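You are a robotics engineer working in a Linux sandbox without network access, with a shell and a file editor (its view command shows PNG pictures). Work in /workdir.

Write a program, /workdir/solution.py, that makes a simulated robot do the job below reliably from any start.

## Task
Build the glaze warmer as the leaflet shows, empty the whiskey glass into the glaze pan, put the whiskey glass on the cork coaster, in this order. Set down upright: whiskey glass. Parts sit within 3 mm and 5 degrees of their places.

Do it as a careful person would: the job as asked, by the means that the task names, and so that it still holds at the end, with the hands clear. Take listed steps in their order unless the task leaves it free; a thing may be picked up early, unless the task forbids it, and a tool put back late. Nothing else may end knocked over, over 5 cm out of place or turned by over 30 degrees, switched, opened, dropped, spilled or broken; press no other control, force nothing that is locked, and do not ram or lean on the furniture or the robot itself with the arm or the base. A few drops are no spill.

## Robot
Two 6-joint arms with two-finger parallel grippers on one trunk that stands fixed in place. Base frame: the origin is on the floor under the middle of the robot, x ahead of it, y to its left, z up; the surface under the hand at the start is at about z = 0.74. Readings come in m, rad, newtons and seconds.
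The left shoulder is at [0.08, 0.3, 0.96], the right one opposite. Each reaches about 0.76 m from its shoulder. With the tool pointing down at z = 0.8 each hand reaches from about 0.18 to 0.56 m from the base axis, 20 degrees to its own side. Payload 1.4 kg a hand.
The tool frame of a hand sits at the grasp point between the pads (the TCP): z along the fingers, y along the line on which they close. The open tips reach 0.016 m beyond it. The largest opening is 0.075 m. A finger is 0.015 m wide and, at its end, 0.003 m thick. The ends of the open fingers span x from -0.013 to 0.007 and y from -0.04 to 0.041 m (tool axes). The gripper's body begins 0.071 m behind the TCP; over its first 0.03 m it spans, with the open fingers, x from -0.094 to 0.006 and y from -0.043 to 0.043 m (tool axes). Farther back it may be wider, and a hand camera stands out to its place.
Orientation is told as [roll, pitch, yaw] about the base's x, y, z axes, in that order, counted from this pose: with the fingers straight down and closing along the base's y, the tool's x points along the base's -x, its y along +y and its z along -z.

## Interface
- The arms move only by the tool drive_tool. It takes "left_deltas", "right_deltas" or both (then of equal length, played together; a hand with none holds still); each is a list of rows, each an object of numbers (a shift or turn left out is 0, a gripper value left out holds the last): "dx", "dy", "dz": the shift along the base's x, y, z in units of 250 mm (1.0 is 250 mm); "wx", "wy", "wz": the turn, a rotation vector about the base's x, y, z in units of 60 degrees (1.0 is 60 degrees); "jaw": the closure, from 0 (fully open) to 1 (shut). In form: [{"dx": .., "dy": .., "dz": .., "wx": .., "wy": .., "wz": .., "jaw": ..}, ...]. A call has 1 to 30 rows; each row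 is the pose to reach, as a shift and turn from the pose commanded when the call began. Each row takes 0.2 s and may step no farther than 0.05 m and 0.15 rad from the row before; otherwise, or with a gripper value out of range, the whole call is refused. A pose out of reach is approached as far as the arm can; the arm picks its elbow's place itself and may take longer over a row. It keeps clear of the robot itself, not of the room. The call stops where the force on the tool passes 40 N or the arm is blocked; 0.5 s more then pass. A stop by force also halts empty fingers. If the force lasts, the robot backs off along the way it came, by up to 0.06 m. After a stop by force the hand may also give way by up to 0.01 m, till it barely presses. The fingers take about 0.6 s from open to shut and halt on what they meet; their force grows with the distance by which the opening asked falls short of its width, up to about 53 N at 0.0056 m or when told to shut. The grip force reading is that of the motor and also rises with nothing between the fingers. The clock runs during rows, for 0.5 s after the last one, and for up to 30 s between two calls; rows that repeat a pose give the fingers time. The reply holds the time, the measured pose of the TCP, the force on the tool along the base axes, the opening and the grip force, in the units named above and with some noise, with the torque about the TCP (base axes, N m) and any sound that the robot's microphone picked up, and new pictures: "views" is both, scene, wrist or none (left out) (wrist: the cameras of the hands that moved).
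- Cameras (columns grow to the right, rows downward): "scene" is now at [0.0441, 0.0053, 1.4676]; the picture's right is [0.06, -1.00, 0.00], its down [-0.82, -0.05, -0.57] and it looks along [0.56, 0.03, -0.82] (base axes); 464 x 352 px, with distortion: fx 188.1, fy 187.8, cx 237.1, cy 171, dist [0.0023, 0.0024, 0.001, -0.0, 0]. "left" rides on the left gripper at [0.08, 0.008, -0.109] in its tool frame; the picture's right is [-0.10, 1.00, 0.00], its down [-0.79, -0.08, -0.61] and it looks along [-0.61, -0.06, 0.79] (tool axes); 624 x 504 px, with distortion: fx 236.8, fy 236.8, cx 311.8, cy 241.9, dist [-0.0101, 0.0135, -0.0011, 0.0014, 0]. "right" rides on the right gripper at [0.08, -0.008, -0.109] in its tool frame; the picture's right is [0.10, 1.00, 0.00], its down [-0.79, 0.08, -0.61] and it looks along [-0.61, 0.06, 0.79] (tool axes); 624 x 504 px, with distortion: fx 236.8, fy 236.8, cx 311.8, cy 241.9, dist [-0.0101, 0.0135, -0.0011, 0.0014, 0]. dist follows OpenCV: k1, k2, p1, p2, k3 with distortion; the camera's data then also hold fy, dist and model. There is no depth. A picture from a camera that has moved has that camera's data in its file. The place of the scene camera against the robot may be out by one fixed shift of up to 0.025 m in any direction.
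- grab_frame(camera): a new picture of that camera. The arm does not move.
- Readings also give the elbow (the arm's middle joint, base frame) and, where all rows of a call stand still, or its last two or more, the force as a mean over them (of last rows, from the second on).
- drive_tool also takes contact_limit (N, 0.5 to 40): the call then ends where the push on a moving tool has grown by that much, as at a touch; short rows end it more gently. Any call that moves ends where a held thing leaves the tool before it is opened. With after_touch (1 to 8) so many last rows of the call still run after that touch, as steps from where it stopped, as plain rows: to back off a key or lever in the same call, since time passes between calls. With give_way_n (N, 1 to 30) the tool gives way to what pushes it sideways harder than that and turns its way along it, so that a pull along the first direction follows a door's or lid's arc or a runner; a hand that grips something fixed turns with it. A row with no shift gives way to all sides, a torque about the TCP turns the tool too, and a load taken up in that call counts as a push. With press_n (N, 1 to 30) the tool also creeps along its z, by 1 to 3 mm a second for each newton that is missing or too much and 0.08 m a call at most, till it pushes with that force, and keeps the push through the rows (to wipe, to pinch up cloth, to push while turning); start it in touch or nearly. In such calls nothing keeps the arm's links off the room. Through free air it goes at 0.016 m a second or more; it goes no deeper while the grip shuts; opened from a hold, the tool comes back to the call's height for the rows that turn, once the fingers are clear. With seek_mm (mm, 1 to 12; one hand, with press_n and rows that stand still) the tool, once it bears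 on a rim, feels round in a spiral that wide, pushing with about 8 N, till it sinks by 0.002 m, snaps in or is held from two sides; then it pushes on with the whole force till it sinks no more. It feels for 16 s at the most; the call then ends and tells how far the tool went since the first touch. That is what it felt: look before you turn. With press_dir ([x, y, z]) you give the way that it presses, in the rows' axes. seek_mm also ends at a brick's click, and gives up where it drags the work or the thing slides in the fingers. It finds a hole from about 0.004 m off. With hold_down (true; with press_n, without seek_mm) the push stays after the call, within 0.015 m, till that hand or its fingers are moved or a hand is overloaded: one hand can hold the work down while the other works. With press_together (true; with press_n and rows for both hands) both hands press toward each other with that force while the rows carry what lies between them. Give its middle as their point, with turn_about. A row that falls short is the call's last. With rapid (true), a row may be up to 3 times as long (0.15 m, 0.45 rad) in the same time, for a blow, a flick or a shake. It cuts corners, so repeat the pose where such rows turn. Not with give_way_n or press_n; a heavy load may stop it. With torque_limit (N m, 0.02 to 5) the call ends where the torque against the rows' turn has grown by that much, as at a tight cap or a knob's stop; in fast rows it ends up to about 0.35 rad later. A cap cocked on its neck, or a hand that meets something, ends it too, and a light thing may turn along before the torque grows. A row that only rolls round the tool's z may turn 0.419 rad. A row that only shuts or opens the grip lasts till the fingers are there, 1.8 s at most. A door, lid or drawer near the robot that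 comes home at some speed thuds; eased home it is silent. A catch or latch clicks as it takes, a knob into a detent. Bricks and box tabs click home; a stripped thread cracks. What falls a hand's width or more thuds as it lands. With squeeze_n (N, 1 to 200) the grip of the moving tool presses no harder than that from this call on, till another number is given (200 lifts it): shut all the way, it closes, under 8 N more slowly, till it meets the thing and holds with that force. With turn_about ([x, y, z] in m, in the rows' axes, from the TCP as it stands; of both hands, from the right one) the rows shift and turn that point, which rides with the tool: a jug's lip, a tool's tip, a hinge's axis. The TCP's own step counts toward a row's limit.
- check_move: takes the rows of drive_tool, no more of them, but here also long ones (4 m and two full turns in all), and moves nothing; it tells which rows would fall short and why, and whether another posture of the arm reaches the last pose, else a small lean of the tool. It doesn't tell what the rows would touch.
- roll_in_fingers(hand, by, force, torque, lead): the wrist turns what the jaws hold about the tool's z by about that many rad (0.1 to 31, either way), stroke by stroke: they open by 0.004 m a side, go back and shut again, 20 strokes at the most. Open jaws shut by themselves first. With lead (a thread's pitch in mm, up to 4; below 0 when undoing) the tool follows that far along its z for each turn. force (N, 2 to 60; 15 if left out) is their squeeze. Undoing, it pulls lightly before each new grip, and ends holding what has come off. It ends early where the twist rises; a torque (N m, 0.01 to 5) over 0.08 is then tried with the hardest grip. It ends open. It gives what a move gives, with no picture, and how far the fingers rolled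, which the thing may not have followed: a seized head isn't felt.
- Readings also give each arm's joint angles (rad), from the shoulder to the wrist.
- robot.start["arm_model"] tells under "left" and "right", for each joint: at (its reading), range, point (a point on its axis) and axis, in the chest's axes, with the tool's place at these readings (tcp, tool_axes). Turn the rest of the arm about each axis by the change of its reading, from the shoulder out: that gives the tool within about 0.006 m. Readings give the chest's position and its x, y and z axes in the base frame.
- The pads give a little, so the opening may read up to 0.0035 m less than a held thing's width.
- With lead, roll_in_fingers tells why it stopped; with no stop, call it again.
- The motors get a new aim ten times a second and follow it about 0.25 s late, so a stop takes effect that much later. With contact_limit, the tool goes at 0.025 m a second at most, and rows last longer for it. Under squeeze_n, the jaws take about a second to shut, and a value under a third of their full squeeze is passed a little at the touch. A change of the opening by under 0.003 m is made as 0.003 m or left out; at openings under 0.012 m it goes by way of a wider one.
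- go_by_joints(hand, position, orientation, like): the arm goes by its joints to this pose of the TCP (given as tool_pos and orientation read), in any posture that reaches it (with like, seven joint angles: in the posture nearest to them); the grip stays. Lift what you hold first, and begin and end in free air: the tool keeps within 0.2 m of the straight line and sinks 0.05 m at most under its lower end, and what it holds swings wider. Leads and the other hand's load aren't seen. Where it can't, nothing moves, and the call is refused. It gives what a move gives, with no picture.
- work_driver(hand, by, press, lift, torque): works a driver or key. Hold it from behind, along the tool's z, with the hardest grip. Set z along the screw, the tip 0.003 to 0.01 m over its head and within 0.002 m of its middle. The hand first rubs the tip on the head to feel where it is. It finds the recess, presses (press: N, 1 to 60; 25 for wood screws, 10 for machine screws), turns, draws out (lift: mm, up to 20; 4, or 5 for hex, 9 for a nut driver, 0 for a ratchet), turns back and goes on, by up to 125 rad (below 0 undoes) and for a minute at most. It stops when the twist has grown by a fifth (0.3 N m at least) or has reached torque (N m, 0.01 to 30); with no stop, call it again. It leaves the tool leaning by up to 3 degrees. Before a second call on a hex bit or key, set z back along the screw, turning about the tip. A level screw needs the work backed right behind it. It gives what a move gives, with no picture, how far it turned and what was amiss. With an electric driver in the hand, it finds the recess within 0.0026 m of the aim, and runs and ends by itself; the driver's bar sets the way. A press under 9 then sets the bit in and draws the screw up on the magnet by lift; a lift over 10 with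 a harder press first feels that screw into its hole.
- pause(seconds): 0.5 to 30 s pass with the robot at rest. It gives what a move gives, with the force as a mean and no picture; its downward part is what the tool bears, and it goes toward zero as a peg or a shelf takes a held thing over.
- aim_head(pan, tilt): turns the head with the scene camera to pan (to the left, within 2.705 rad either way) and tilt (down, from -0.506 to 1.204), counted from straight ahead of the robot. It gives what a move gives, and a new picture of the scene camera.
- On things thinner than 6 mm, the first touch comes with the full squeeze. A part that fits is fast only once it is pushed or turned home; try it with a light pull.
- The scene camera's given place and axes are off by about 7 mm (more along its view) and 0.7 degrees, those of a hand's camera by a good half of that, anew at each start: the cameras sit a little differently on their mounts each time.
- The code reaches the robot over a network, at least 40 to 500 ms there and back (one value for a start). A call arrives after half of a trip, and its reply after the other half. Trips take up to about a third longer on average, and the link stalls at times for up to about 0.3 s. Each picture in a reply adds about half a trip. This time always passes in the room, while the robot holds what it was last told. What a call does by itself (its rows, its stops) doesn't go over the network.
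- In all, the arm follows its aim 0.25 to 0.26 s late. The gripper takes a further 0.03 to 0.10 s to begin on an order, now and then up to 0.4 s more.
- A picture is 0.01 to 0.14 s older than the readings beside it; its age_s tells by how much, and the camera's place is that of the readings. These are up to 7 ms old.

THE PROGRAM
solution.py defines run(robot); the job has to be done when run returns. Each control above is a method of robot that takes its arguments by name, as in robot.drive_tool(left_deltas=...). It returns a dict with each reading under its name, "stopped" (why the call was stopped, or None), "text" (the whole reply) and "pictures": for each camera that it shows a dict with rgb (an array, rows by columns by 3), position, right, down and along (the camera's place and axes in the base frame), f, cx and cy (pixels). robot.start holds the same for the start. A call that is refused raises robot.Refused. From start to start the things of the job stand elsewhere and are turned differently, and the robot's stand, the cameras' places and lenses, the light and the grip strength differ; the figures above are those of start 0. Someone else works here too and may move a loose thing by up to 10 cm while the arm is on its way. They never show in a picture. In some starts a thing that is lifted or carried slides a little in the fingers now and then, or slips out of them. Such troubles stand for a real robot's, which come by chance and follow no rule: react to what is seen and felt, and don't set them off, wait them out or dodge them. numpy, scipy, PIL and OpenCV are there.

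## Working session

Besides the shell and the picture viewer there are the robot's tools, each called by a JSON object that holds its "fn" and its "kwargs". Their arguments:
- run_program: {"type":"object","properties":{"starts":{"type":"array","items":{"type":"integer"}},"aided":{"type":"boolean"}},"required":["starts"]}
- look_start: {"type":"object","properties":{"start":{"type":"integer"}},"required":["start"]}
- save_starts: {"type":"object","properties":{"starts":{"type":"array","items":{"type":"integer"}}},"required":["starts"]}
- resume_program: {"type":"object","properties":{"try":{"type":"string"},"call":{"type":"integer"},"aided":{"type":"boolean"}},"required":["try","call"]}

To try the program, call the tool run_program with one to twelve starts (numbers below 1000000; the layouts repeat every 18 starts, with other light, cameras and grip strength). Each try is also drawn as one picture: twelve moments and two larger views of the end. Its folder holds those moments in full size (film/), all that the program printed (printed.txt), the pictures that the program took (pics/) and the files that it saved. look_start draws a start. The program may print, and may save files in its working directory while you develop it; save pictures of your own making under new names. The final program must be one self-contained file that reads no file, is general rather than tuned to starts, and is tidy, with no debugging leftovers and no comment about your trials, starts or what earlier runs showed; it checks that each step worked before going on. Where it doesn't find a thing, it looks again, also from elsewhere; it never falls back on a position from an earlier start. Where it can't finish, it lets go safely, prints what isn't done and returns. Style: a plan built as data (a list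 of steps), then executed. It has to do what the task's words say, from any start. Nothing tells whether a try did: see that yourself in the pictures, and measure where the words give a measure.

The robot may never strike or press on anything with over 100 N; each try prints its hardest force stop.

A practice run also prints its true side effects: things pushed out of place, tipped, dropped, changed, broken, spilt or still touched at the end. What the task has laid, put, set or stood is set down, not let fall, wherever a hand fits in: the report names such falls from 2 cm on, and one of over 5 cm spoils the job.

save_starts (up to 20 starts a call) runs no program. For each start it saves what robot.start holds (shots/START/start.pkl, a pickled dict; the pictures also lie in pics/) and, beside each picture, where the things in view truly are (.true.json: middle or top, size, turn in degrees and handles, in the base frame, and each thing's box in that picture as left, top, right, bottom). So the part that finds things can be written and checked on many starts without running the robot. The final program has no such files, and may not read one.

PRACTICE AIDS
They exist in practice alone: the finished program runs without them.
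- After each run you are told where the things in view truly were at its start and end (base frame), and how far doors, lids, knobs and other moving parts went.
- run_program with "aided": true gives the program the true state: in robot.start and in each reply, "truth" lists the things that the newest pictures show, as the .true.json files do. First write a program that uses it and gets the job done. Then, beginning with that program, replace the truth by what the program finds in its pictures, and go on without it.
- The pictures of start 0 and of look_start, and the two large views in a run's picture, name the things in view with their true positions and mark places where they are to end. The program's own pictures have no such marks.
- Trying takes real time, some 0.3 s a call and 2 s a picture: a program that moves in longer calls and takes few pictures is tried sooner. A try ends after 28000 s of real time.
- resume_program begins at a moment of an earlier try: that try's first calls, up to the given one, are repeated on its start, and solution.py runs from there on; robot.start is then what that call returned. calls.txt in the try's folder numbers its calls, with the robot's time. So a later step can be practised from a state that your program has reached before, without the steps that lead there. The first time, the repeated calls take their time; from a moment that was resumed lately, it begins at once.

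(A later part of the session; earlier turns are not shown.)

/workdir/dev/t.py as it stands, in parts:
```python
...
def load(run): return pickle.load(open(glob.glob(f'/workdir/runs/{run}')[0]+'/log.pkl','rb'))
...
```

```bash
cd /workdir; cat src/70_looking.py src/75_grips.py src/80_handling.py
```

```text
# ---------------------------------------------------------------------------------------- looking

class Lookout:
    """Moves the arms through free air and finds things with their cameras."""

    def __init__(self, robot):
        self.robot = robot
        self.bench = Bench()
        self.arms = [Arm(robot, "right"), Arm(robot, "left")]

    def other(self, arm):
        return self.arms[arm is self.arms[0]]

    def travel(self, arm, target, pace=BRISK):
        path = arm.route(arm.tool, target, self.bench.obstacles + [self.other(arm).body], arm.opening)
        if path is None:
            raise Trouble(f"the {arm.name} hand has no clear way")
        stopped = arm.follow(path[1:], pace)
        if stopped:
            raise Trouble(f"the {arm.name} hand was stopped on its way: {stopped}")

    def park(self, arm):
        aside = pose((0.27, arm.side * 0.54, 0.97), tool_axes(arm.side * 40 * DEG, 20 * DEG))
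        if norm(origin(aside) - origin(arm.tool)) > 0.05:
            self.travel(arm, aside)

    def look(self, arm, landmarks=("board", "rack", "base")):
        shot = arm.shoot()
        shot.in_front = [self.other(arm).body]
        arm.calibrate(shot, [self.bench[name] for name in landmarks], self.bench.scenery)
        return shot

    def sight(self, arm, tools, points, subject=None):
        """How well the camera would see each point from each tool pose (0 to 1)."""
        pixels = arm.lens.project(carry(inverse(tools), points))
        eyes = np.repeat(origin(tools @ arm.lens.pose), len(points), axis=0)
        points, seen = np.tile(points, (len(tools), 1)), arm.lens.shows(pixels).ravel()
        for thing in self.bench.scenery + [self.other(arm).body]:
            if thing is not subject and thing.name not in ("board", "base", "rack"):
                back = inverse(thing.pose)
                seen &= ~thing.shape.hides(carry(back, points), carry(back, eyes), 0)
        steepness = np.clip(unit(eyes - points)[:, 2] / 0.6, 0, 1)
        return (seen * steepness * np.clip(0.28 / norm(eyes - points), 0, 1)).reshape(len(tools), -1)

    def viewpoints(self, arm, middle, leans):
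        """Tool poses within reach, and clear of everything, whose camera faces a point."""
        heading, lean, slant, distance = combinations(
            np.arange(-105, 106, 15) * DEG, np.array(leans) * DEG, np.array([5, 18, 30]) * DEG, (0.22, 0.27, 0.33))
        R = tool_axes(heading, lean)
        line_of_sight = np.einsum("nij,nj->ni", R, np.c_[-np.sin(slant), 0 * slant, np.cos(slant)])
        tools = pose(middle - times(distance, line_of_sight) - R @ origin(arm.lens.pose), R)
        tools = tools[arm.slack(tools) > 0.12]
        if len(tools):
            gaps = arm.gaps(tools, arm.opening, self.bench.obstacles + [self.other(arm).body]).min(2)
            tools = tools[(gaps.min(1) > 0.02) & (gaps[:, -1] > 0.06)]
        if not len(tools):
            raise Trouble(f"the {arm.name} hand has no place to look from")
        return tools

    def sight_of_base(self, arm, tools):
        base = self.bench["base"]
        return self.sight(arm, tools, carry(base.pose, base.shape.edges[::12, AT])).mean(1)

    def view(self, arm, points, worth=1.0, earlier=(), subject=None):
        """Goes where the points and the base show best, away from earlier shots, and looks."""
        self.park(self.other(arm))
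        worth = np.ones(len(points)) * worth + 1e-6
        tools = self.viewpoints(arm, np.average(points, 0, worth), (0, 15, 30))
        sight = self.sight(arm, tools, points, subject)
        merit = np.average(sight, 1, worth) + 0.4 * self.sight_of_base(arm, tools)
        merit -= 0.1 * effort(twist_between(arm.tool, tools))
        for shot in earlier:
            merit -= 0.3 * np.exp(-(norm(origin(tools @ arm.lens.pose) - shot.eye) / 0.1) ** 2)
        self.travel(arm, tools[merit.argmax()])
        return self.look(arm), sight[merit.argmax()]

    def watch(self, arm):
        """Brings the other hand's camera to where it sees the arm's load from the side."""
        watcher, load = self.other(arm), arm.load
        tools = self.viewpoints(watcher, load.position, (0, 15, 30, 45))
        lines = unit(load.position - origin(tools @ watcher.lens.pose))
        own_line = unit((load.position - origin(arm.tool @ arm.lens.pose)) * [1, 1, 0])
        merit = self.sight(watcher, tools, carry(load.pose, load.shape.edges[::8, AT]), load).mean(1)
        merit += 0.7 * self.sight_of_base(watcher, tools) + np.abs(np.cross(lines, own_line)[:, 2])
        self.travel(watcher, tools[merit.argmax()])

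    def find_kit(self):
        found = self.bench.find_kit(Shot(self.robot.start["pictures"]["scene"]))
        for pan, tilt in ((0, 0.95), (0.3, 0.9), (-0.3, 0.9)):
            if not found:
                found = self.bench.find_kit(Shot(self.robot.aim_head(pan=pan, tilt=tilt)["pictures"]["scene"]))
        if not found:
            raise Trouble("the board with the kit is not in sight")

    def sweep(self, arms):
        """Pictures that between them cover the board and the table round it."""
        points = carry(self.bench["board"].pose, grid(np.array([-0.03, 0.03, 0.03]), 0.2, 0.32, 0.04))
        worth, shots = np.ones(len(points)), []
        for arm in arms:
            own_side = np.exp(arm.side * (points[:, 1] - points[:, 1].mean()) / 0.3)
            shot, sight = self.view(arm, points, worth * own_side, shots)
            shots.append(shot)
            worth *= 1 - 0.8 * sight * shot.sure
        return shots

    def survey(self):
        self.find_kit()
        right, left = self.arms
        for arm in self.arms:
            arm.follow([shifted(arm.tool, UP * 0.04)], BRISK)
        places, shots = carry(self.bench["board"].pose, grid(np.array([-0.03, 0.03, 0]), 0.24, 0.36, 0.004)), []
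        for arms in ([left, left, left, right, right], [right, left, left]):
            shots += [shot for shot in self.sweep(arms) if shot.sure]
            lost = [name for name in FEET if self.bench[name].pose is None
                    and not self.bench.search(self.bench[name], shots, places)]
            if not lost:
                return
        raise Trouble("not found: " + ", ".join(lost))


# ------------------------------------------------------------------------------------------ grips

class Grips:
    """Tool poses in a thing's own frame that hold it alike, each with a cost."""

    def __init__(self, poses, costs, opening, width, squeeze):
        self.poses, self.costs, self.opening, self.width, self.squeeze = poses, costs, opening, width, squeeze


def can_grips():
    heading, lean = combinations(np.arange(0, 360, 10) * DEG, np.arange(10, 51, 5) * DEG)
    return [Grips(pose(UP * 0.031, tool_axes(heading, lean)), 4 * (lean - 0.55) ** 2, WIDEST, 0.056, 30)]


def frame_grips():
    """By the top bar."""
    heading, lean = combinations((0, np.pi), np.arange(0, 56, 5) * DEG)
    return [Grips(pose(UP * 0.051, tool_axes(heading, lean)), (lean - 0.5) ** 2, 0.030, 0.008, 200)]


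def plate_grips():
    """Between its big hole and one edge."""
    side, way, lean = combinations(np.arange(4) * np.pi / 2, (1, -1), np.arange(0, 51, 5) * DEG)
    poses = upright(yaw=side) @ pose((0.0535, 0, 0.004), tool_axes(way * np.pi / 2, lean))
    return [Grips(poses, (lean - 0.5) ** 2, 0.060, 0.039, 200)]


def pan_grips():
    """By the rim: held by its round handle, the pan would swivel down."""
    side, way, lean = combinations(np.arange(30, 331, 10) * DEG, (1, -1), np.arange(0, 56, 5) * DEG)
    poses = upright(yaw=side) @ pose((0.060, 0, 0.062), tool_axes(way * np.pi / 2, lean))
    return [Grips(poses, (lean - 0.5) ** 2, 0.030, 0.003, 200)]


def glass_grips():
    heading, lean = combinations(np.arange(0, 360, 10) * DEG, np.arange(40, 66, 5) * DEG)
    return [Grips(pose(UP * 0.056, tool_axes(heading, lean)), 0 * lean, WIDEST, 0.051, 25)]


GRIPS = {"can": can_grips, "near frame": frame_grips, "far frame": frame_grips, "plate": plate_grips,
         "pan": pan_grips, "glass": glass_grips}
APPROACH = 0.05


def awkwardness(arm, tools, opening, obstacles, thing, rise=APPROACH):
    """How badly each tool pose, reached from above, suits the arm: infinite where it is not possible."""
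    shape = tools.shape[:-2]
    _, first, back = np.unique(np.round(tools.reshape(-1, 16), 4) + 0.0, True, True, axis=0)
    tools = tools.reshape(-1, 4, 4)[first]
    slack = np.minimum(arm.slack(tools), arm.slack(shifted(tools, UP * rise)))
    cost, fine = np.full(len(tools), np.inf), slack > 0.05
    if fine.any():
        gaps = np.minimum(*(arm.gaps(shifted(tools[fine], UP * z), opening, obstacles, thing) for z in (0, rise)))
        crowding = shortfall(slack[fine], 0.3) + shortfall(gaps, np.array([0.025, 0.01])).sum((1, 2))
        cost[fine] = np.where(gaps.min((1, 2)) > 0.001, 3 * crowding, np.inf)
    return cost[back.ravel()].reshape(shape)


class Transfer:
    """Which arm takes a thing how, and where it puts it."""

    def __init__(self, cost, arm, grips, grip, goal):
        self.cost, self.arm, self.grips, self.grip, self.goal = cost, arm, grips, grip, goal


def plan_transfer(arms, obstacles, thing, goals, surcharge=None):
    """The least awkward way to take a thing to one of the goals, or None."""
    others, best = [other for other in obstacles if other is not thing], None
    for arm, grips in itertools.product(arms, GRIPS[thing.name]()):
        picking = grips.costs + awkwardness(arm, thing.pose @ grips.poses, grips.opening, obstacles, thing)
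        poses, picking = grips.poses[picking < np.inf], picking[picking < np.inf]
        if not len(poses):
            continue
        costs = picking + awkwardness(arm, goals[:, None] @ poses, grips.opening, others, None, 0.04)
        costs += 0.1 * np.abs(yaw_of(goals @ inverse(thing.pose)))[:, None]
        if surcharge:
            costs += surcharge(arm, goals, poses)
        goal, grip = np.unravel_index(costs.argmin(), costs.shape)
        if costs.min() < (best.cost if best else np.inf):
            best = Transfer(costs.min(), arm, grips, poses[grip], goals[goal])
    return best


# --------------------------------------------------------------------------------------- handling

class Handler(Lookout):
    """Picks things up and sets them down."""

    def settle(self, arm, target, tolerance=0.001):
        """Brings the tool to rest on a target in free air."""
        for _ in range(3):
            stopped = arm.ease(target)
            if stopped:
                raise Trouble(f"the {arm.name} hand was stopped: {stopped}")
            arm.aim = arm.reading
            error = twist_between(arm.tool, target)
            if norm(error[:3]) + 0.05 * norm(error[3:]) < tolerance:
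                break

    def take(self, thing, plan):
        arm, grips = plan.arm, plan.grips
        self.park(self.other(arm))
        self.travel(arm, shifted(thing.pose @ plan.grip, UP * APPROACH))
        arm.set_fingers(grips.opening)
        self.settle(arm, shifted(thing.pose @ plan.grip, UP * APPROACH), 0.02)
        shot = self.look(arm)
        fit = self.bench.refit(thing, [shot], spin=2 * DEG * (thing.name not in ("can", "glass")))
        arm.follow([thing.pose @ plan.grip], GENTLE)
        self.settle(arm, thing.pose @ plan.grip, 0.002)
        arm.set_fingers(0, squeeze_n=grips.squeeze)
        arm.hold(thing)
        self.measure(arm, [self.look(arm)], False)
        arm.follow([shifted(arm.tool, UP * 0.04)], GENTLE)
        self.measure(arm, [self.look(arm)], False)

    def measure(self, arm, shots, keep=True):
        """Looks how the load sits in the fingers."""
        thing = arm.load
        prior = spread([0.002, 0.001, 0.002], np.array([0.7, 2, 0.7]) * DEG, axes(arm.tool))
        fit = fit_edges(thing, shots, [thing], self.bench.scenery, prior)
        if fit.holds() and keep:
            arm.hold(thing)
        arm.place_load()
        return fit.holds()
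```

```bash
cd /workdir; cat dev/rec.py dev/x4.py dev/t.py dev/show.py dev/z.py dev/pour0.py dev/fake.py dev/p1.py; ls runs
```

```text
# ---------------- dev only
import pickle, time, traceback
np.set_printoptions(precision=4, suppress=True, linewidth=170)
LOG = []
class Rec:
    def __init__(s, robot):
        s._r = robot; s.start = robot.start; s.Refused = robot.Refused; s.n = 0; s.last = robot.start
        LOG.append(('start', {}, robot.start))
    def __getattr__(s, name):
        f = getattr(s._r, name)
        def call(**kw):
            rep = f(**kw); s.n += 1
            if 'time_s' in rep: s.last = rep
            LOG.append((name, kw, rep))
            if rep.get('stopped'): print('   [%d] STOPPED %s' % (s.n, rep['stopped']))
            if 'out of reach' in rep.get('text', ''): print('   [%d] OUT OF REACH' % s.n)
            return rep
        return call
def dev_run(robot, body):
    global R_
    R_ = Rec(robot); t = time.process_time()
    try: body(R_)
    except Exception: print(traceback.format_exc())
    print('calls', R_.n, 'sim time', R_.last['time_s'], 'cpu', round(time.process_time() - t, 1))
    pickle.dump((LOG, NOTES), open('log.pkl', 'wb'))
NOTES = []
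DBG = open('dbg.txt', 'w')
def say(*a): print('[%d]' % R_.n, *a, file=DBG, flush=True)
def tw(t): return '(%s mm, %s deg)' % (' '.join('%.1f' % v for v in t[:3] * 1e3), ' '.join('%.1f' % v for v in t[3:] / DEG))
_fit, _shoot = fit_edges, Arm.shoot
def shoot_(self):
    shot = _shoot(self); shot.call = R_.n; return shot
Arm.shoot = shoot_
def fit_edges(mover, shots, things, scenery, prior):
    f = _fit(mover, shots, things, scenery, prior)
    if len(shots) <= 2 and hasattr(shots[0], 'call'):
        say('  fit', [s.call for s in shots], getattr(mover, 'name', 'camera'), 'share %.2f of %.0f' % (f.share, f.in_view), tw(f.twist), 'sd', tw(np.sqrt(np.diag(f.covariance))))
        for s in shots: NOTES.append((s.call, getattr(mover, 'name', 'camera'), s.pose, np.packbits(s.covered), {t.name: t.pose for t in [*scenery, *things]}, [t.name for t in things], [np.c_[t.shape.centres, t.shape.radii] for t in s.in_front]))
    return f
def truth_of(name):
    for o in R_.last.get('truth', []):
        if name in o['name']: say('   truth', o['name'], o['centre'], o['yaw'], o['tilt'], o['foot_top_z'])

def seat(j, arm, goal, depth):
    thing, w = arm.load, j.other(arm)
    def aim(h): return shifted(goal, UP * h) @ inverse(arm.load_in_tool)
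    def off(): return twist_between(goal, thing.pose)
    def both():
        shots = [j.look(arm), j.look(w)]
        j.measure(arm, shots[:1], False); j.measure(arm, shots[1:], False); j.measure(arm, shots)
    j.travel(arm, aim(depth + 0.025), STEADY)
    j.settle(arm, aim(depth + 0.02), 0.004)
    j.watch(arm)
    both(); say('hover', tw(off()))
    for attempt in range(3):
        for k in range(4):
            j.settle(arm, aim(depth + 0.006), 1); say('moved', tw(off()))
            both(); say('hover', tw(off()), arm.force)
            if norm(off()[:2]) + 0.05 * abs(off()[5]) < 0.0006: break
        arm.ease(aim(depth - 0.005)); say('enter', tw(off()), arm.force)
        if off()[2] < depth - 0.0025:
            arm.ease(aim(-0.0015)); say('down', tw(off()), arm.force)
            both(); say('seated', tw(off()))
            if off()[2] < 0.002: break
        else: both(); say('stuck', tw(off()))
def body(robot):
    j = Handler(robot); j.survey(); b = j.bench; B = b['base'].pose
    for n, goals, depth in (('can', spun(B @ pose(UP * .007), range(0, 360, 10)), .010), ('far frame', spun(B @ pose((0, .06, .017)), (0, 180)), .009), ('near frame', spun(B @ pose((0, -.06, .017)), (0, 180)), .009), ('plate', spun(B @ pose(UP * .079), (0, 180)), .009), ('pan', spun(B @ pose(UP * .083), [135]), .009)):
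        p = plan_transfer(j.arms, b.obstacles, b[n], goals); arm = p.arm
        say('=====', n, arm.name, p.cost)
        j.take(b[n], p); say('opening', arm.opening, R_.last[arm.name + '_grasp_force'], arm.force)
        seat(j, arm, p.goal, depth)
        arm.set_fingers(p.grips.opening); arm.hold(None)
        arm.follow([shifted(arm.tool, UP * 0.05)], GENTLE)
        b.refit(b[n], [j.look(arm), j.look(j.other(arm))]); say('left at', tw(twist_between(p.goal, b[n].pose))); truth_of(n.split()[-1]); truth_of('base')
    for a in j.arms: j.park(a)
def run(robot): dev_run(robot, body)
import sys,glob,pickle,json,time,types
sys.path.insert(0,'/workdir/dev')
from mont import *
for f in sorted(glob.glob('/workdir/src/*.py')): exec(compile(open(f).read(),f,'exec'))
np.set_printoptions(precision=4,suppress=True,linewidth=170)
def truth(s):
    T={}
    for o in json.load(open(f'/workdir/shots/{s%18}/pics/000_scene.true.json'))['things']:
        n=o['name'];c=np.array(o['centre']);y=o['yaw']*DEG;foot=np.r_[c[:2],o['foot_top_z'][0]]
        if n=='glaze pan': T['pan']=upright(np.r_[c[:2]-.0455*np.array([np.cos(y),np.sin(y)]),.752],y)
        elif n=='side frame': T['frame2' if 'frame1' in T else 'frame1']=upright(np.r_[c[:2],.766],np.pi/2)
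        elif n=='white prep board': T['board']=upright(np.r_[c[:2],.752]);T['rack']=upright(np.r_[c[:2]+[-.11,-.18],.752],np.pi/2)
        elif n!='glaze warmer leaflet': T[n.split()[-1]]=upright(foot)
    return T
def things(s):
    return {n:Thing(n,globals()[n.strip('12')+'_shape'](),T) for n,T in truth(s).items()}
def overlay(shot,ths,scenery=(),sc=1.5,flip=True):
    im=np.clip(shot.image,0,255).astype(np.uint8)[:,:,::-1].copy();im[shot.covered>0]//=2
    im=cv2.resize(im,None,fx=sc,fy=sc,interpolation=cv2.INTER_CUBIC);e=shot.visible_edges(ths,scenery)
    if len(e):
        px,nr=shot.normals(e,e[:,AT]);off,cl=nearest_edges(shot.contrast_across(e,px,nr,2),2)
        for p,o,c in zip((px+.5)*sc-.5,off,cl): cv2.circle(im,tuple((p*16).astype(int)),18,(0,255,0) if c>.4 and abs(o)<1 else (255,0,255),-1,cv2.LINE_AA,4)
    return im[::-1,::-1].copy() if flip else im
def load(run): return pickle.load(open(glob.glob(f'/workdir/runs/{run}')[0]+'/log.pkl','rb'))
def survey(s):
    L,N=load(f'008_start{s}');P=[p for n,k,r in L[1:] for c,p in r.get('pictures',{}).items() if c!='scene']
    shots=[]
    for p,(T,cov) in zip(P,N[0][0]):
        sh=Shot(p);sh.pose=T;sh.covered=cov;shots.append(sh)
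    b=Bench();b.lay_kit(N[0][1]);W=N[0][1]@inverse(truth(s)['board'])
    return b,shots,{n:W@T for n,T in truth(s).items()}
def zoom(sh,ths,point,size,scenery=(),out=400):
    p=sh.project(np.asarray(point,float));w=size*237/norm(sh.eye-point);sc=out/w
    M=np.array([[-sc,0,out/2+sc*p[0]],[0,-sc,out/2+sc*p[1]]])
    im=cv2.warpAffine(np.clip(sh.image,0,255).astype(np.uint8)[:,:,::-1],M,(out,out),flags=cv2.INTER_CUBIC)
    e=sh.visible_edges(ths,scenery) if ths else []
    if len(e):
        px,nr=sh.normals(e,e[:,AT]);off,cl=nearest_edges(sh.contrast_across(e,px,nr,2),2)
        for q,o,c in zip(px@M[:,:2].T+M[:,2],off,cl): cv2.circle(im,tuple((q*16).astype(int)),22,(0,255,0) if c>.4 and abs(o)<1 else (255,0,255),-1,cv2.LINE_AA,4)
    return im
# python3 dev/show.py RUN "[calls]" [zoomsize] : overlays of the last fit made at each call
exec(open('/workdir/dev/t.py').read())
L,N=load(sys.argv[1]);ims=[];calls=eval(sys.argv[2]);z=float(sys.argv[3]) if len(sys.argv)>3 else 0
for c in calls:
    rep=L[c][2];cam,p=list(rep['pictures'].items())[0];sh=Shot(p);ns=[n for n in N if n[0]==c]
    if not ns: im=np.ascontiguousarray(p['rgb'][::(1 if cam=='scene' else -1),::(1 if cam=='scene' else -1),::-1])
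    else:
        _,mover,sh.pose,cov,P,names,fr=ns[-1];sh.in_front=[Thing('arm',Balls(b),pose()) for b in fr];sh.covered=np.unpackbits(cov)[:sh.covered.size].reshape(sh.covered.shape)
        th={k:Thing(k,SHAPES[k](),v) for k,v in P.items() if v is not None and k in SHAPES};sel=[th[k] for k in {*names,'base'} if k in th]
        im=zoom(sh,sel,th[mover if mover in th else 'base'].position+UP*.02,z,list(th.values()),out=600) if z else overlay(sh,sel,list(th.values()),1)
    cv2.putText(im,str(c),(5,20),0,.6,(0,0,255),2);ims.append(im)
mont(ims,'/workdir/v/m.png',min(3,len(ims)),float(sys.argv[4]) if len(sys.argv)>4 else .75)
# python3 dev/z.py RUN "[(call,thing,(local point),size),..]" [cols] : zoomed overlays
exec(open('/workdir/dev/t.py').read())
def shot_at(L,N,c):
    cam,p=list(L[c][2]['pictures'].items())[0];sh=Shot(p);_,mover,sh.pose,cov,P,names,fr=[n for n in N if n[0]==c][-1][:7]
    sh.in_front=[Thing('arm',Balls(b),pose()) for b in fr];sh.covered=np.unpackbits(cov)[:sh.covered.size].reshape(sh.covered.shape)
    return sh,{k:Thing(k,SHAPES[k](),v) for k,v in P.items() if v is not None and k in SHAPES}
if __name__=='__main__':
    L,N=load(sys.argv[1]);ims=[]
    for c,n,pt,z in eval(sys.argv[2]):
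        sh,th=shot_at(L,N,c)
        if n=='base': sh.image=255*(sh.image/255)**.55
        im=zoom(sh,[th[n]],carry(th[n].pose,np.array(pt)*1e-3),z,list(th.values()),out=500);cv2.putText(im,str(c),(5,20),0,.6,(0,0,255),2);ims.append(im)
    mont(ims,'/workdir/v/m.png',int(sys.argv[3]) if len(sys.argv)>3 else 3,1)
exec(open('/workdir/dev/t.py').read())
st=pickle.load(open('/workdir/shots/0/start.pkl','rb'))
C={h:Chain(st['arm_model'][h],np.array(st['chest position'])) for h in('left','right')}
th=np.arange(15,106,10)*DEG;u=np.linspace(0,1,len(th))
for s in (1,2,10,17,12,0,14):
  B=truth(s)['base'][:3,3]
  for h,c in C.items():
    out=[]
    for L in (50,55,60,65):
        az,daz,psi,p1=combinations(np.arange(0,360,10)*DEG,np.array([-30,0,30])*DEG,np.array([-60,-50,-40,40,50,60])*DEG,[1,.75,.5])
        azz=az[:,None]+daz[:,None]*u;ps=psi[:,None]*(1+(p1[:,None]-1)*u)
        inset=.035
        d=np.stack([np.cos(azz),np.sin(azz),0*azz],-1)
        lipz=.913+.012+np.minimum(.08*np.cos(th),inset/np.tan(th+1e-6)).clip(0)
        lip=np.r_[B[:2],0]-d*(.061-inset)+lipz[:,None]*UP
        G=pose(lip,turn(times(azz,UP))@turn(times(th,Y_AXIS)))@pose((-.026,0,-.025))@pose(R=tool_axes(ps,L*DEG))
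        q=c.solve(G);sl=c.slack(q).min(1);i=sl.argmax()
        out.append(f"L{L} p{psi[i]/DEG:+.0f}x{p1[i]} az{az[i]/DEG:.0f}{daz[i]/DEG:+.0f} {sl[i]:+.2f}")
    print(s,h,' | '.join(out))
print(q[i]/DEG)
# kinematic stand-in robot for dry runs (no pictures)
class Fake:
    class Refused(Exception): pass
    def __init__(s,n):
        s.start=pickle.load(open(f'/workdir/shots/{n}/start.pkl','rb'));s.state=dict(s.start);s.rows=0
    def drive_tool(s,**kw):
        h='left' if 'left_deltas' in kw else 'right';rows=kw[h+'_deltas'];assert len(rows)<=30
        T=pose(s.state[h+'_tool_pos'],Rotation.from_euler('xyz',s.state[h+'_orientation']).as_matrix()@FINGERS_DOWN)
        P=nudged(T,np.array([[r[k] for k in ROW_KEYS] for r in rows])*ROW_UNITS);Q=np.array([T,*P]);d=twist_between(Q[:-1],Q[1:])
        assert norm(d[:,:3]).max()<.05 and norm(d[:,3:]).max()<.15,d
        s.rows+=len(rows);s.state=dict(s.state);s.state[h+'_tool_pos']=origin(P[-1]);s.state[h+'_orientation']=Rotation.from_matrix(axes(P[-1])@FINGERS_DOWN).as_euler('xyz')
        if 'jaw' in rows[-1]: s.state[h+'_opening']=WIDEST*(1-rows[-1]['jaw'])
        return s.state
exec(open('/workdir/dev/t.py').read());exec(open('/workdir/dev/fake.py').read())
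def hl(T):
    z=T[:3,2];return f"h{np.arctan2(-T[0,1],T[1,1])/DEG:.0f}/l{np.arccos(-z[2])/DEG:.0f}"
arms=Lookout(Fake(0)).arms
for s in range(18):
    b=Bench();T=truth(s);b.lay_kit(T['board'])
    for n in FEET: b[n].pose=T[n]
    B=b['base'].pose;out=[];t=time.time()
    for n,goals in (('can',spun(B@pose(UP*.007),range(0,360,10))),('near frame',spun(B@pose((0,.06,.017)),(0,180))),('far frame',spun(B@pose((0,-.06,.017)),(0,180))),('plate',spun(B@pose(UP*.079),(0,180))),('pan',spun(B@pose(UP*.083),[135])),('glass',spun(b['coaster'].pose@pose(UP*.006),range(0,360,10)))):
        p=plan_transfer(arms,b.obstacles,b[n],goals)
        out.append(f"{n[:5]} {p.arm.name[0]} {p.cost:.1f} {hl(b[n].pose@p.grip)}>{hl(p.goal@p.grip).split('/')[0]}{' rim' if p.grips.width<.005 else ''}" if p else n+' NONE');b[n].pose=p.goal if p else goals[0]
    print(s,' | '.join(out),round(time.time()-t,1))
002_start1
003_start4
004_start17
005_start2
008_start0
008_start1
008_start11
008_start12
008_start14
008_start16
008_start17
008_start3
008_start6
008_start7
008_start8
008_start9
009_start4
010_start4
011_start4
012_start13
012_start5
013_start4
```

View /workdir/start0/pics/000_scene.png

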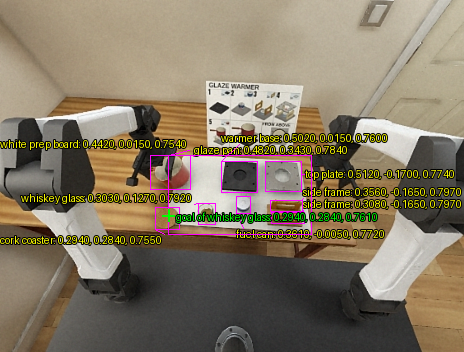

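```bash
cd /workdir; ls runs/011_start4 runs/011_start4/film | head -40; cat runs/011_start4/printed.txt | tail -30; grep -v "fit " runs/011_start4/dbg.txt | cut -c1-170 | head -100
```

```text
runs/011_start4:
calls.txt
dbg.txt
film
film.png
log.pkl
pics
printed.txt
solution.py

runs/011_start4/film:
00_0s.png
01_32s.png
02_68s.png
03_99s.png
04_125s.png
05_160s.png
06_194s.png
07_247s.png
08_314s.png
09_395s.png
10_496s.png
11_601s.png
Traceback (most recent call last):
  File "solution.py", line 1360, in dev_run
    try: body(R_)
         ~~~~^^^^
  File "solution.py", line 1410, in body
    seat(j, arm, p.goal, depth)
    ~~~~^^^^^^^^^^^^^^^^^^^^^^^
  File "solution.py", line 1391, in seat
    j.watch(arm)
    ~~~~~~~^^^^^
  File "solution.py", line 1171, in watch
    tools = self.viewpoints(watcher, load.position, (0, 15, 30, 45))
  File "solution.py", line 1148, in viewpoints
    raise Trouble(f"the {arm.name} hand has no place to look from")
<run_path>.Trouble: the left hand has no place to look from

calls 242 sim time 600.5 cpu 48.7
[14] ===== can right 0.6662329963912115
[24] opening 0.0549 26.3 [-0.9  0.1 -1.1]
[30] hover (-3.6 -0.2 26.0 mm, 0.4 0.3 -0.2 deg)
[31] moved (-0.2 0.5 18.1 mm, 0.4 -0.1 0.2 deg)
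[33] hover (-0.4 1.2 18.2 mm, 0.4 -0.1 0.2 deg) [-0.9  0.1 -1.4]
[34] moved (0.2 -0.7 14.5 mm, -0.1 0.2 0.1 deg)
[36] hover (0.3 -0.8 14.1 mm, -0.3 0.3 0.1 deg) [ 0.2 -0.2 -1.1]
[37] moved (0.7 0.0 14.9 mm, -0.2 -0.1 -0.0 deg)
[39] hover (0.7 -0.3 15.2 mm, -0.1 -0.2 -0.1 deg) [ 0.5 -1.1 -1. ]
[40] moved (-1.2 -0.2 15.5 mm, 0.0 -0.0 -0.0 deg)
[42] hover (-1.2 0.1 15.4 mm, 0.0 -0.1 -0.1 deg) [-0.4 -0.4 -1. ]
[43] enter (0.9 0.9 7.9 mm, 0.3 -0.3 -0.1 deg) [-1.4 -0.5 -0.2]
[45] stuck (0.7 0.9 7.9 mm, 0.2 -0.3 -0.1 deg)
[46] moved (-0.8 0.6 16.6 mm, 0.1 0.1 -0.1 deg)
[48] hover (-0.5 0.5 16.5 mm, 0.2 0.1 -0.1 deg) [-0.5 -0.5 -0.5]
[49] moved (2.5 -0.5 17.3 mm, 0.1 -0.2 0.1 deg)
[51] hover (1.5 0.3 17.4 mm, 0.0 -0.0 0.1 deg) [-0.7  0.5 -1.1]
[52] moved (-2.3 -0.5 14.3 mm, -0.1 0.2 -0.2 deg)
[54] hover (-1.9 -1.2 14.2 mm, -0.2 0.3 -0.2 deg) [ 0.  -0.7 -1.8]
[55] moved (1.9 0.0 17.0 mm, -0.0 -0.2 0.3 deg)
[57] hover (1.9 0.3 17.0 mm, -0.0 -0.3 0.2 deg) [-0.3  0.5 -0.8]
[58] enter (1.9 1.7 8.0 mm, 0.4 -0.5 0.0 deg) [-0.2 -0.8 -1.4]
[60] stuck (1.7 1.7 7.8 mm, 0.6 -0.6 0.0 deg)
[61] moved (-1.1 -0.1 14.8 mm, -0.0 0.1 -0.1 deg)
[63] hover (-0.9 -0.1 14.5 mm, -0.4 0.4 -0.1 deg) [-0.1 -0.3 -0.8]
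[64] moved (0.8 0.1 17.8 mm, 0.0 0.0 0.1 deg)
[66] hover (0.3 0.2 18.1 mm, 0.1 -0.0 0.1 deg) [-0.1  0.3 -0.1]
[67] enter (0.1 1.1 6.6 mm, 0.3 -0.3 -0.1 deg) [ 0.  -0.5  0.2]
[68] down (0.4 0.6 -0.4 mm, 0.4 -0.5 -0.0 deg) [ 0.  -0.2 -1.4]
[70] seated (1.0 1.0 -0.8 mm, 0.3 -0.6 -0.1 deg)
[74] left at (1.0 0.2 -1.1 mm, 0.4 -0.8 -0.2 deg)
[74]    truth fuel can [0.502, -0.084, 0.778] 78.0 0 [0.758, 0.798]
[74]    truth warmer base [0.502, -0.085, 0.76] -90.0 0 [0.752, 0.769]
[74] ===== far frame right 0.15763653488922852
[85] opening 0.0077 54.0 [ 0.4  0.5 -2.8]
[92] hover (-1.5 -1.8 21.8 mm, -0.2 -1.1 -0.2 deg)
[93] moved (1.0 1.4 18.9 mm, 0.4 -0.7 -0.0 deg)
[95] hover (0.9 1.5 18.6 mm, 0.3 -1.2 -0.4 deg) [ 0.8  0.6 -3.6]
[96] moved (-0.2 -0.7 15.3 mm, 0.1 0.2 0.0 deg)
[98] hover (-0.6 -0.5 15.4 mm, -0.0 0.2 -0.1 deg) [-0.1 -1.  -3.5]
[99] moved (0.9 -1.2 14.0 mm, -0.4 -0.1 -0.0 deg)
[101] hover (1.6 -1.6 14.0 mm, -0.3 -0.2 -0.0 deg) [-0.1  0.  -3.5]
[102] moved (-1.0 0.1 16.0 mm, 0.2 0.2 -0.1 deg)
[104] hover (-0.9 0.1 15.9 mm, 0.2 0.1 -0.1 deg) [ 0.6 -0.4 -2.9]
[105] enter (2.2 0.7 8.0 mm, 0.0 -0.7 0.2 deg) [-0.4  0.5 -0.9]
[107] stuck (1.7 0.9 8.5 mm, -0.1 -0.0 0.4 deg)
[108] moved (-0.4 -0.5 10.8 mm, -0.2 0.1 0.0 deg)
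[110] hover (-0.5 -0.5 10.1 mm, -0.2 0.2 0.0 deg) [ 0.2 -0.3 -2.6]
[111] moved (1.1 1.0 18.7 mm, 0.1 -0.2 0.0 deg)
[113] hover (1.0 1.1 18.9 mm, 0.1 -0.2 0.1 deg) [ 0.  -0.5 -3.3]
[114] moved (-0.6 -0.3 13.6 mm, 0.0 -0.1 -0.1 deg)
[116] hover (-0.5 -0.5 13.2 mm, 0.1 -0.6 -0.1 deg) [-1.  -0.2 -3.1]
[117] moved (0.3 0.4 14.6 mm, -0.0 0.1 0.0 deg)
[119] hover (0.7 0.3 14.8 mm, -0.0 -0.2 -0.0 deg) [-0.6 -0.3 -3.7]
[120] enter (0.5 -0.5 7.5 mm, 0.1 -0.2 -0.1 deg) [-0.4 -0.4 -2.9]
[122] stuck (0.8 -0.7 7.3 mm, 0.1 -0.2 -0.1 deg)
[123] moved (-0.7 0.1 16.0 mm, 0.1 0.2 0.0 deg)
[125] hover (-1.5 0.4 16.0 mm, 0.1 0.3 0.1 deg) [ 0.7 -0.3 -3.2]
[126] moved (-0.0 -1.0 14.4 mm, 0.1 -0.1 -0.0 deg)
[128] hover (0.0 -0.9 14.4 mm, 0.1 -0.1 0.1 deg) [ 0.1  0.6 -3.7]
[129] moved (0.8 0.3 14.5 mm, -0.1 0.2 -0.2 deg)
[131] hover (1.2 -0.3 14.5 mm, -0.1 0.0 -0.2 deg) [-0.1  0.7 -3.3]
[132] moved (-0.8 -0.7 14.6 mm, -0.0 -0.0 0.1 deg)
[134] hover (-0.9 -0.3 14.5 mm, -0.0 0.0 0.2 deg) [ 0.   0.  -2.8]
[135] enter (0.7 -0.5 6.1 mm, -0.1 -0.1 -0.2 deg) [-0.4  0.8 -2.6]
[136] down (0.3 -0.5 3.3 mm, -0.0 -0.2 -0.0 deg) [ 0.4 -0.3 -0.1]
[138] seated (0.8 -0.9 1.0 mm, -0.2 -0.9 -0.0 deg)
[142] left at (1.3 0.1 1.2 mm, 0.2 -1.7 0.8 deg)
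[142]    truth side frame [0.308, -0.265, 0.797] 0.0 0 [0.757, 0.837]
[142]    truth side frame [0.502, -0.025, 0.8] -90.0 0 [0.76, 0.84]
[142]    truth warmer base [0.502, -0.085, 0.76] -90.0 0 [0.752, 0.769]
[142] ===== near frame right 0.15763653488922852
[154] opening 0.0077 53.8 [ 0.5 -0.7 -3. ]
[161] hover (-4.7 0.2 27.0 mm, -0.6 0.8 -0.5 deg)
[162] moved (0.0 0.5 17.7 mm, 0.1 -0.2 -0.2 deg)
[164] hover (-0.5 1.4 17.8 mm, 0.1 0.0 -0.1 deg) [-0.6  0.2 -2.7]
[165] moved (0.3 0.3 15.3 mm, 0.1 -0.1 -0.0 deg)
[167] hover (0.1 0.0 15.1 mm, 0.0 0.1 -0.1 deg) [-0.2 -0.3 -3.2]
[168] enter (-0.1 -0.6 4.7 mm, 0.1 0.2 -0.1 deg) [ 0.4 -0.3 -3.1]
[169] down (0.0 1.0 1.1 mm, 0.2 -0.1 0.2 deg) [ 2.2  0.2 -2.1]
[171] seated (0.4 -0.1 0.0 mm, 0.1 0.3 0.0 deg)
[175] left at (1.2 1.5 1.1 mm, 0.6 -0.9 0.7 deg)
[175]    truth side frame [0.502, -0.145, 0.8] -89.0 0 [0.76, 0.84]
[175]    truth side frame [0.502, -0.025, 0.8] -90.0 0 [0.76, 0.84]
[175]    truth warmer base [0.502, -0.085, 0.76] -90.0 0 [0.752, 0.769]
[175] ===== plate right 0.7520495222188641
[186] opening 0.0368 53.7 [ 0.4  0.1 -6.1]
[193] hover (-3.7 1.1 25.9 mm, -0.1 0.7 -0.2 deg)
[194] moved (0.3 0.5 19.1 mm, 0.0 -0.5 0.2 deg)
[196] hover (-0.6 0.5 18.8 mm, -0.1 -0.3 0.1 deg) [ 0.3  0.  -5. ]
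[197] moved (-0.6 -1.0 14.2 mm, 0.0 0.2 0.0 deg)
[199] hover (-0.9 -0.3 14.3 mm, 0.0 0.3 0.2 deg) [-1.1  0.3 -4.8]
[200] moved (0.3 0.7 13.1 mm, 0.1 0.2 -0.0 deg)
[202] hover (0.5 0.3 13.0 mm, -0.0 0.1 -0.2 deg) [-1.3  0.6 -5.1]
[203] moved (-0.8 -0.8 14.4 mm, -0.3 0.1 -0.0 deg)
[205] hover (-0.5 -1.0 14.5 mm, -0.3 0.2 -0.1 deg) [-0.4  0.4 -5.4]
[206] enter (0.5 1.8 9.3 mm, 0.6 -0.4 0.3 deg) [-1.6 -0.6 -4. ]
[208] stuck (0.3 2.0 9.4 mm, 0.5 -0.4 0.3 deg)
[209] moved (0.5 0.3 14.6 mm, 0.1 0.0 0.0 deg)
[211] hover (0.4 0.9 14.6 mm, 0.4 0.1 0.1 deg) [ 0.8  0.3 -4.4]
```

```bash
cd /workdir; python3 - <<'E'
import json
d=json.load(open('shots/4/pics/000_scene.true.json'))
print(json.dumps(d)[:3500])
E
cat dev/mont.py; tail -5 runs/011_start4/calls.txt
```

```text
{"time_s": 0.0, "things": [{"name": "fuel can", "centre": [0.291, -0.041, 0.772], "size": [0.056, 0.056, 0.04], "yaw": 88.0, "tilt": 0, "foot_top_z": [0.752, 0.792], "box": [241, 196, 257, 215]}, {"name": "side frame", "centre": [0.308, -0.265, 0.797], "size": [0.008, 0.108, 0.08], "yaw": 0.0, "tilt": 0, "foot_top_z": [0.757, 0.837], "box": [296, 192, 333, 202]}, {"name": "side frame", "centre": [0.356, -0.265, 0.797], "size": [0.008, 0.108, 0.08], "yaw": 0.0, "tilt": 0, "foot_top_z": [0.757, 0.837], "box": [294, 179, 329, 190]}, {"name": "top plate", "centre": [0.512, -0.27, 0.774], "size": [0.146, 0.146, 0.013], "yaw": -90.0, "tilt": 0, "foot_top_z": [0.768, 0.781], "box": [283, 140, 324, 170]}, {"name": "glaze pan", "centre": [0.468, 0.1, 0.794], "size": [0.214, 0.123, 0.085], "yaw": -180.0, "tilt": 0, "foot_top_z": [0.752, 0.837], "handles": [[0.397, 0.1, 0.824]], "box": [195, 133, 227, 182]}, {"name": "whiskey glass", "centre": [0.275, 0.059, 0.792], "size": [0.054, 0.053, 0.08], "yaw": -56.0, "tilt": 0, "foot_top_z":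 [0.752, 0.832], "box": [211, 196, 228, 218]}, {"name": "cork coaster", "centre": [0.287, 0.166, 0.755], "size": [0.084, 0.084, 0.006], "yaw": -3.0, "tilt": 0, "foot_top_z": [0.752, 0.758], "box": [179, 197, 203, 220]}, {"name": "white prep board", "centre": [0.442, -0.085, 0.754], "size": [0.56, 0.34, 0.028], "yaw": -90.0, "tilt": 0, "foot_top_z": [0.74, 0.768], "box": [185, 138, 338, 213]}, {"name": "warmer base", "centre": [0.502, -0.085, 0.76], "size": [0.146, 0.146, 0.017], "yaw": -90.0, "tilt": 0, "foot_top_z": [0.752, 0.769], "box": [240, 142, 277, 173]}, {"name": "glaze warmer leaflet", "centre": [0.748, -0.128, 0.873], "size": [0.42, 0.193, 0.265], "yaw": -91.0, "tilt": 0, "foot_top_z": [0.74, 1.005], "box": [216, 57, 325, 133]}]}
import sys,pickle,cv2,numpy as np
def pics(run):
    L=pickle.load(open(run+'/log.pkl','rb')); out=[]
    for tag,rep in L:
        for c,p in rep.get('pictures',{}).items(): out.append((tag,c,p))
    return out
def mont(ims,name,cols=2,scale=1):
    ims=[cv2.resize(i,None,fx=scale,fy=scale,interpolation=cv2.INTER_CUBIC if scale>1 else cv2.INTER_AREA) for i in ims]
    H=max(i.shape[0] for i in ims);W=max(i.shape[1] for i in ims)
    ims=[cv2.copyMakeBorder(i,0,H-i.shape[0],0,W-i.shape[1],0) for i in ims]
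    while len(ims)%cols: ims.append(np.zeros_like(ims[0]))
    cv2.imwrite(name,np.vstack([np.hstack(ims[r:r+cols]) for r in range(0,len(ims),cols)]))
if __name__=='__main__':
    P=pics(sys.argv[1]); idx=eval(sys.argv[2]); cols=int(sys.argv[3]); sc=float(sys.argv[4])
    ims=[]
    for i in idx:
        tag,c,p=P[i]; im=p['rgb'][:,:,::-1].copy()
        if c!='scene': im=im[::-1,::-1].copy()
        cv2.putText(im,f'{i} {tag}',(5,20),0,0.6,(0,0,255),2); ims.append(im)
    mont(ims,'v/m.png',cols,sc); print(len(P))
238 587.8 s drive_tool
239 590.2 s drive_tool
240 591.1 s drive_tool
241 596.2 s drive_tool
242 600.5 s drive_tool
```

```bash
cd /workdir; ls -ld --time-style=full-iso runs/*/ | awk '{print $7,$9}' | sort; for d in runs/008_start0 runs/008_start1 runs/008_start9 runs/012_start5 runs/012_start13; do stat -c '%y %n' $d/solution.py $d/printed.txt $d/film.png; tail -1 $d/printed.txt; done; python3 - <<'E'
import pickle
L,N=pickle.load(open('/workdir/runs/011_start4/log.pkl','rb'))
print(L[68][2]['text'][:1500]); print(L[68][2].keys())
E
```

```text
15:04:47.284002836 runs/002_start1/
15:06:26.339998388 runs/003_start4/
15:11:58.643983464 runs/004_start17/
15:18:30.555965864 runs/005_start2/
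15:50:11.083880513 runs/008_start9/
15:50:19.687880127 runs/008_start7/
15:50:22.423880004 runs/008_start3/
15:50:23.575879952 runs/008_start8/
15:50:44.591879009 runs/008_start11/
15:50:47.103878896 runs/008_start12/
15:50:52.023878675 runs/008_start17/
15:50:53.079878627 runs/008_start16/
15:51:08.191877949 runs/008_start6/
15:51:09.903877872 runs/008_start1/
15:51:11.371877806 runs/008_start14/
15:51:12.195877769 runs/008_start0/
16:09:38.615828081 runs/009_start4/
16:15:04.383813451 runs/010_start4/
16:27:28.835780018 runs/011_start4/
16:33:43.607763188 runs/012_start5/
16:33:44.923763129 runs/012_start13/
16:39:22.471747970 runs/013_start4/
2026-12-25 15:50:47.481757665 +0000 runs/008_start0/solution.py
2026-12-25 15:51:07.887877962 +0000 runs/008_start0/printed.txt
1970-01-01 00:00:00.000000000 +0000 runs/008_start0/film.png
calls 17 sim time 31.2 cpu 2.4
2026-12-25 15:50:43.718873572 +0000 runs/008_start1/solution.py
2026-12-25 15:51:05.043878090 +0000 runs/008_start1/printed.txt
1970-01-01 00:00:00.000000000 +0000 runs/008_start1/film.png
calls 17 sim time 39.0 cpu 2.2
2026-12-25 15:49:43.788533219 +0000 runs/008_start9/solution.py
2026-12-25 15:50:06.127880736 +0000 runs/008_start9/printed.txt
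1970-01-01 00:00:00.000000000 +0000 runs/008_start9/film.png
calls 17 sim time 34.3 cpu 2.2
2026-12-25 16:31:05.733223705 +0000 runs/012_start5/solution.py
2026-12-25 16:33:34.455763599 +0000 runs/012_start5/printed.txt
1970-01-01 00:00:00.000000000 +0000 runs/012_start5/film.png
calls 93 sim time 253.9 cpu 29.1
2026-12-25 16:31:05.887317549 +0000 runs/012_start13/solution.py
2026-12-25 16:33:35.879763535 +0000 runs/012_start13/printed.txt
1970-01-01 00:00:00.000000000 +0000 runs/012_start13/film.png
calls 92 sim time 249.9 cpu 30.3
time_s: 176.2
left_tool_pos: [0.3586, -0.0129, 0.9148]
left_orientation: [-0.002, -0.772, -0.53]
left_contact_force: [-0.5, -0.6, 0.7]
left_wrist_torque: [0.0, 0.01, 0.01]
left_opening: 0.075
left_grasp_force: 0.1
left_joint angles: [0.874, 0.192, 0.0, 2.026, 0.182, 1.806, 0.251]
left_elbow: [0.1051, 0.2461, 1.219]
right_tool_pos: [0.5025, -0.081, 0.7911]
right_orientation: [-0.004, -0.787, 0.855]
right_contact_force: [0.0, -0.2, -1.4]
right_wrist_torque: [0.02, -0.01, 0.01]
right_opening: 0.0547
right_grasp_force: 31.1
right_joint angles: [0.38, 0.663, 0.0, 1.906, -0.157, 1.246, -0.347]
right_elbow: [0.2293, -0.232, 1.1678]
right joints allow a turn about the tool's z of: [2.443, -1.745]
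chest position: [-0.0001, -0.0001, 0.9599]
chest axes: [[1.0, 0.0, 0.0], [0.0, 1.0, 0.0], [0.0, 0.0, 1.0]]
head pan, tilt: [0.002, 1.047]
dict_keys(['stopped', 'text', 'time_s', 'left_tool_pos', 'left_orientation', 'left_contact_force', 'left_wrist_torque', 'left_opening', 'left_grasp_force', 'left_joint angles', 'left_elbow', 'right_tool_pos', 'right_orientation', 'right_contact_force', 'right_wrist_torque', 'right_opening', 'right_grasp_force', 'right_joint angles', 'right_elbow', "right joints allow a turn about the tool's z of", 'chest position', 'chest axes', 'head pan, tilt', 'truth', 'pictures'])
```

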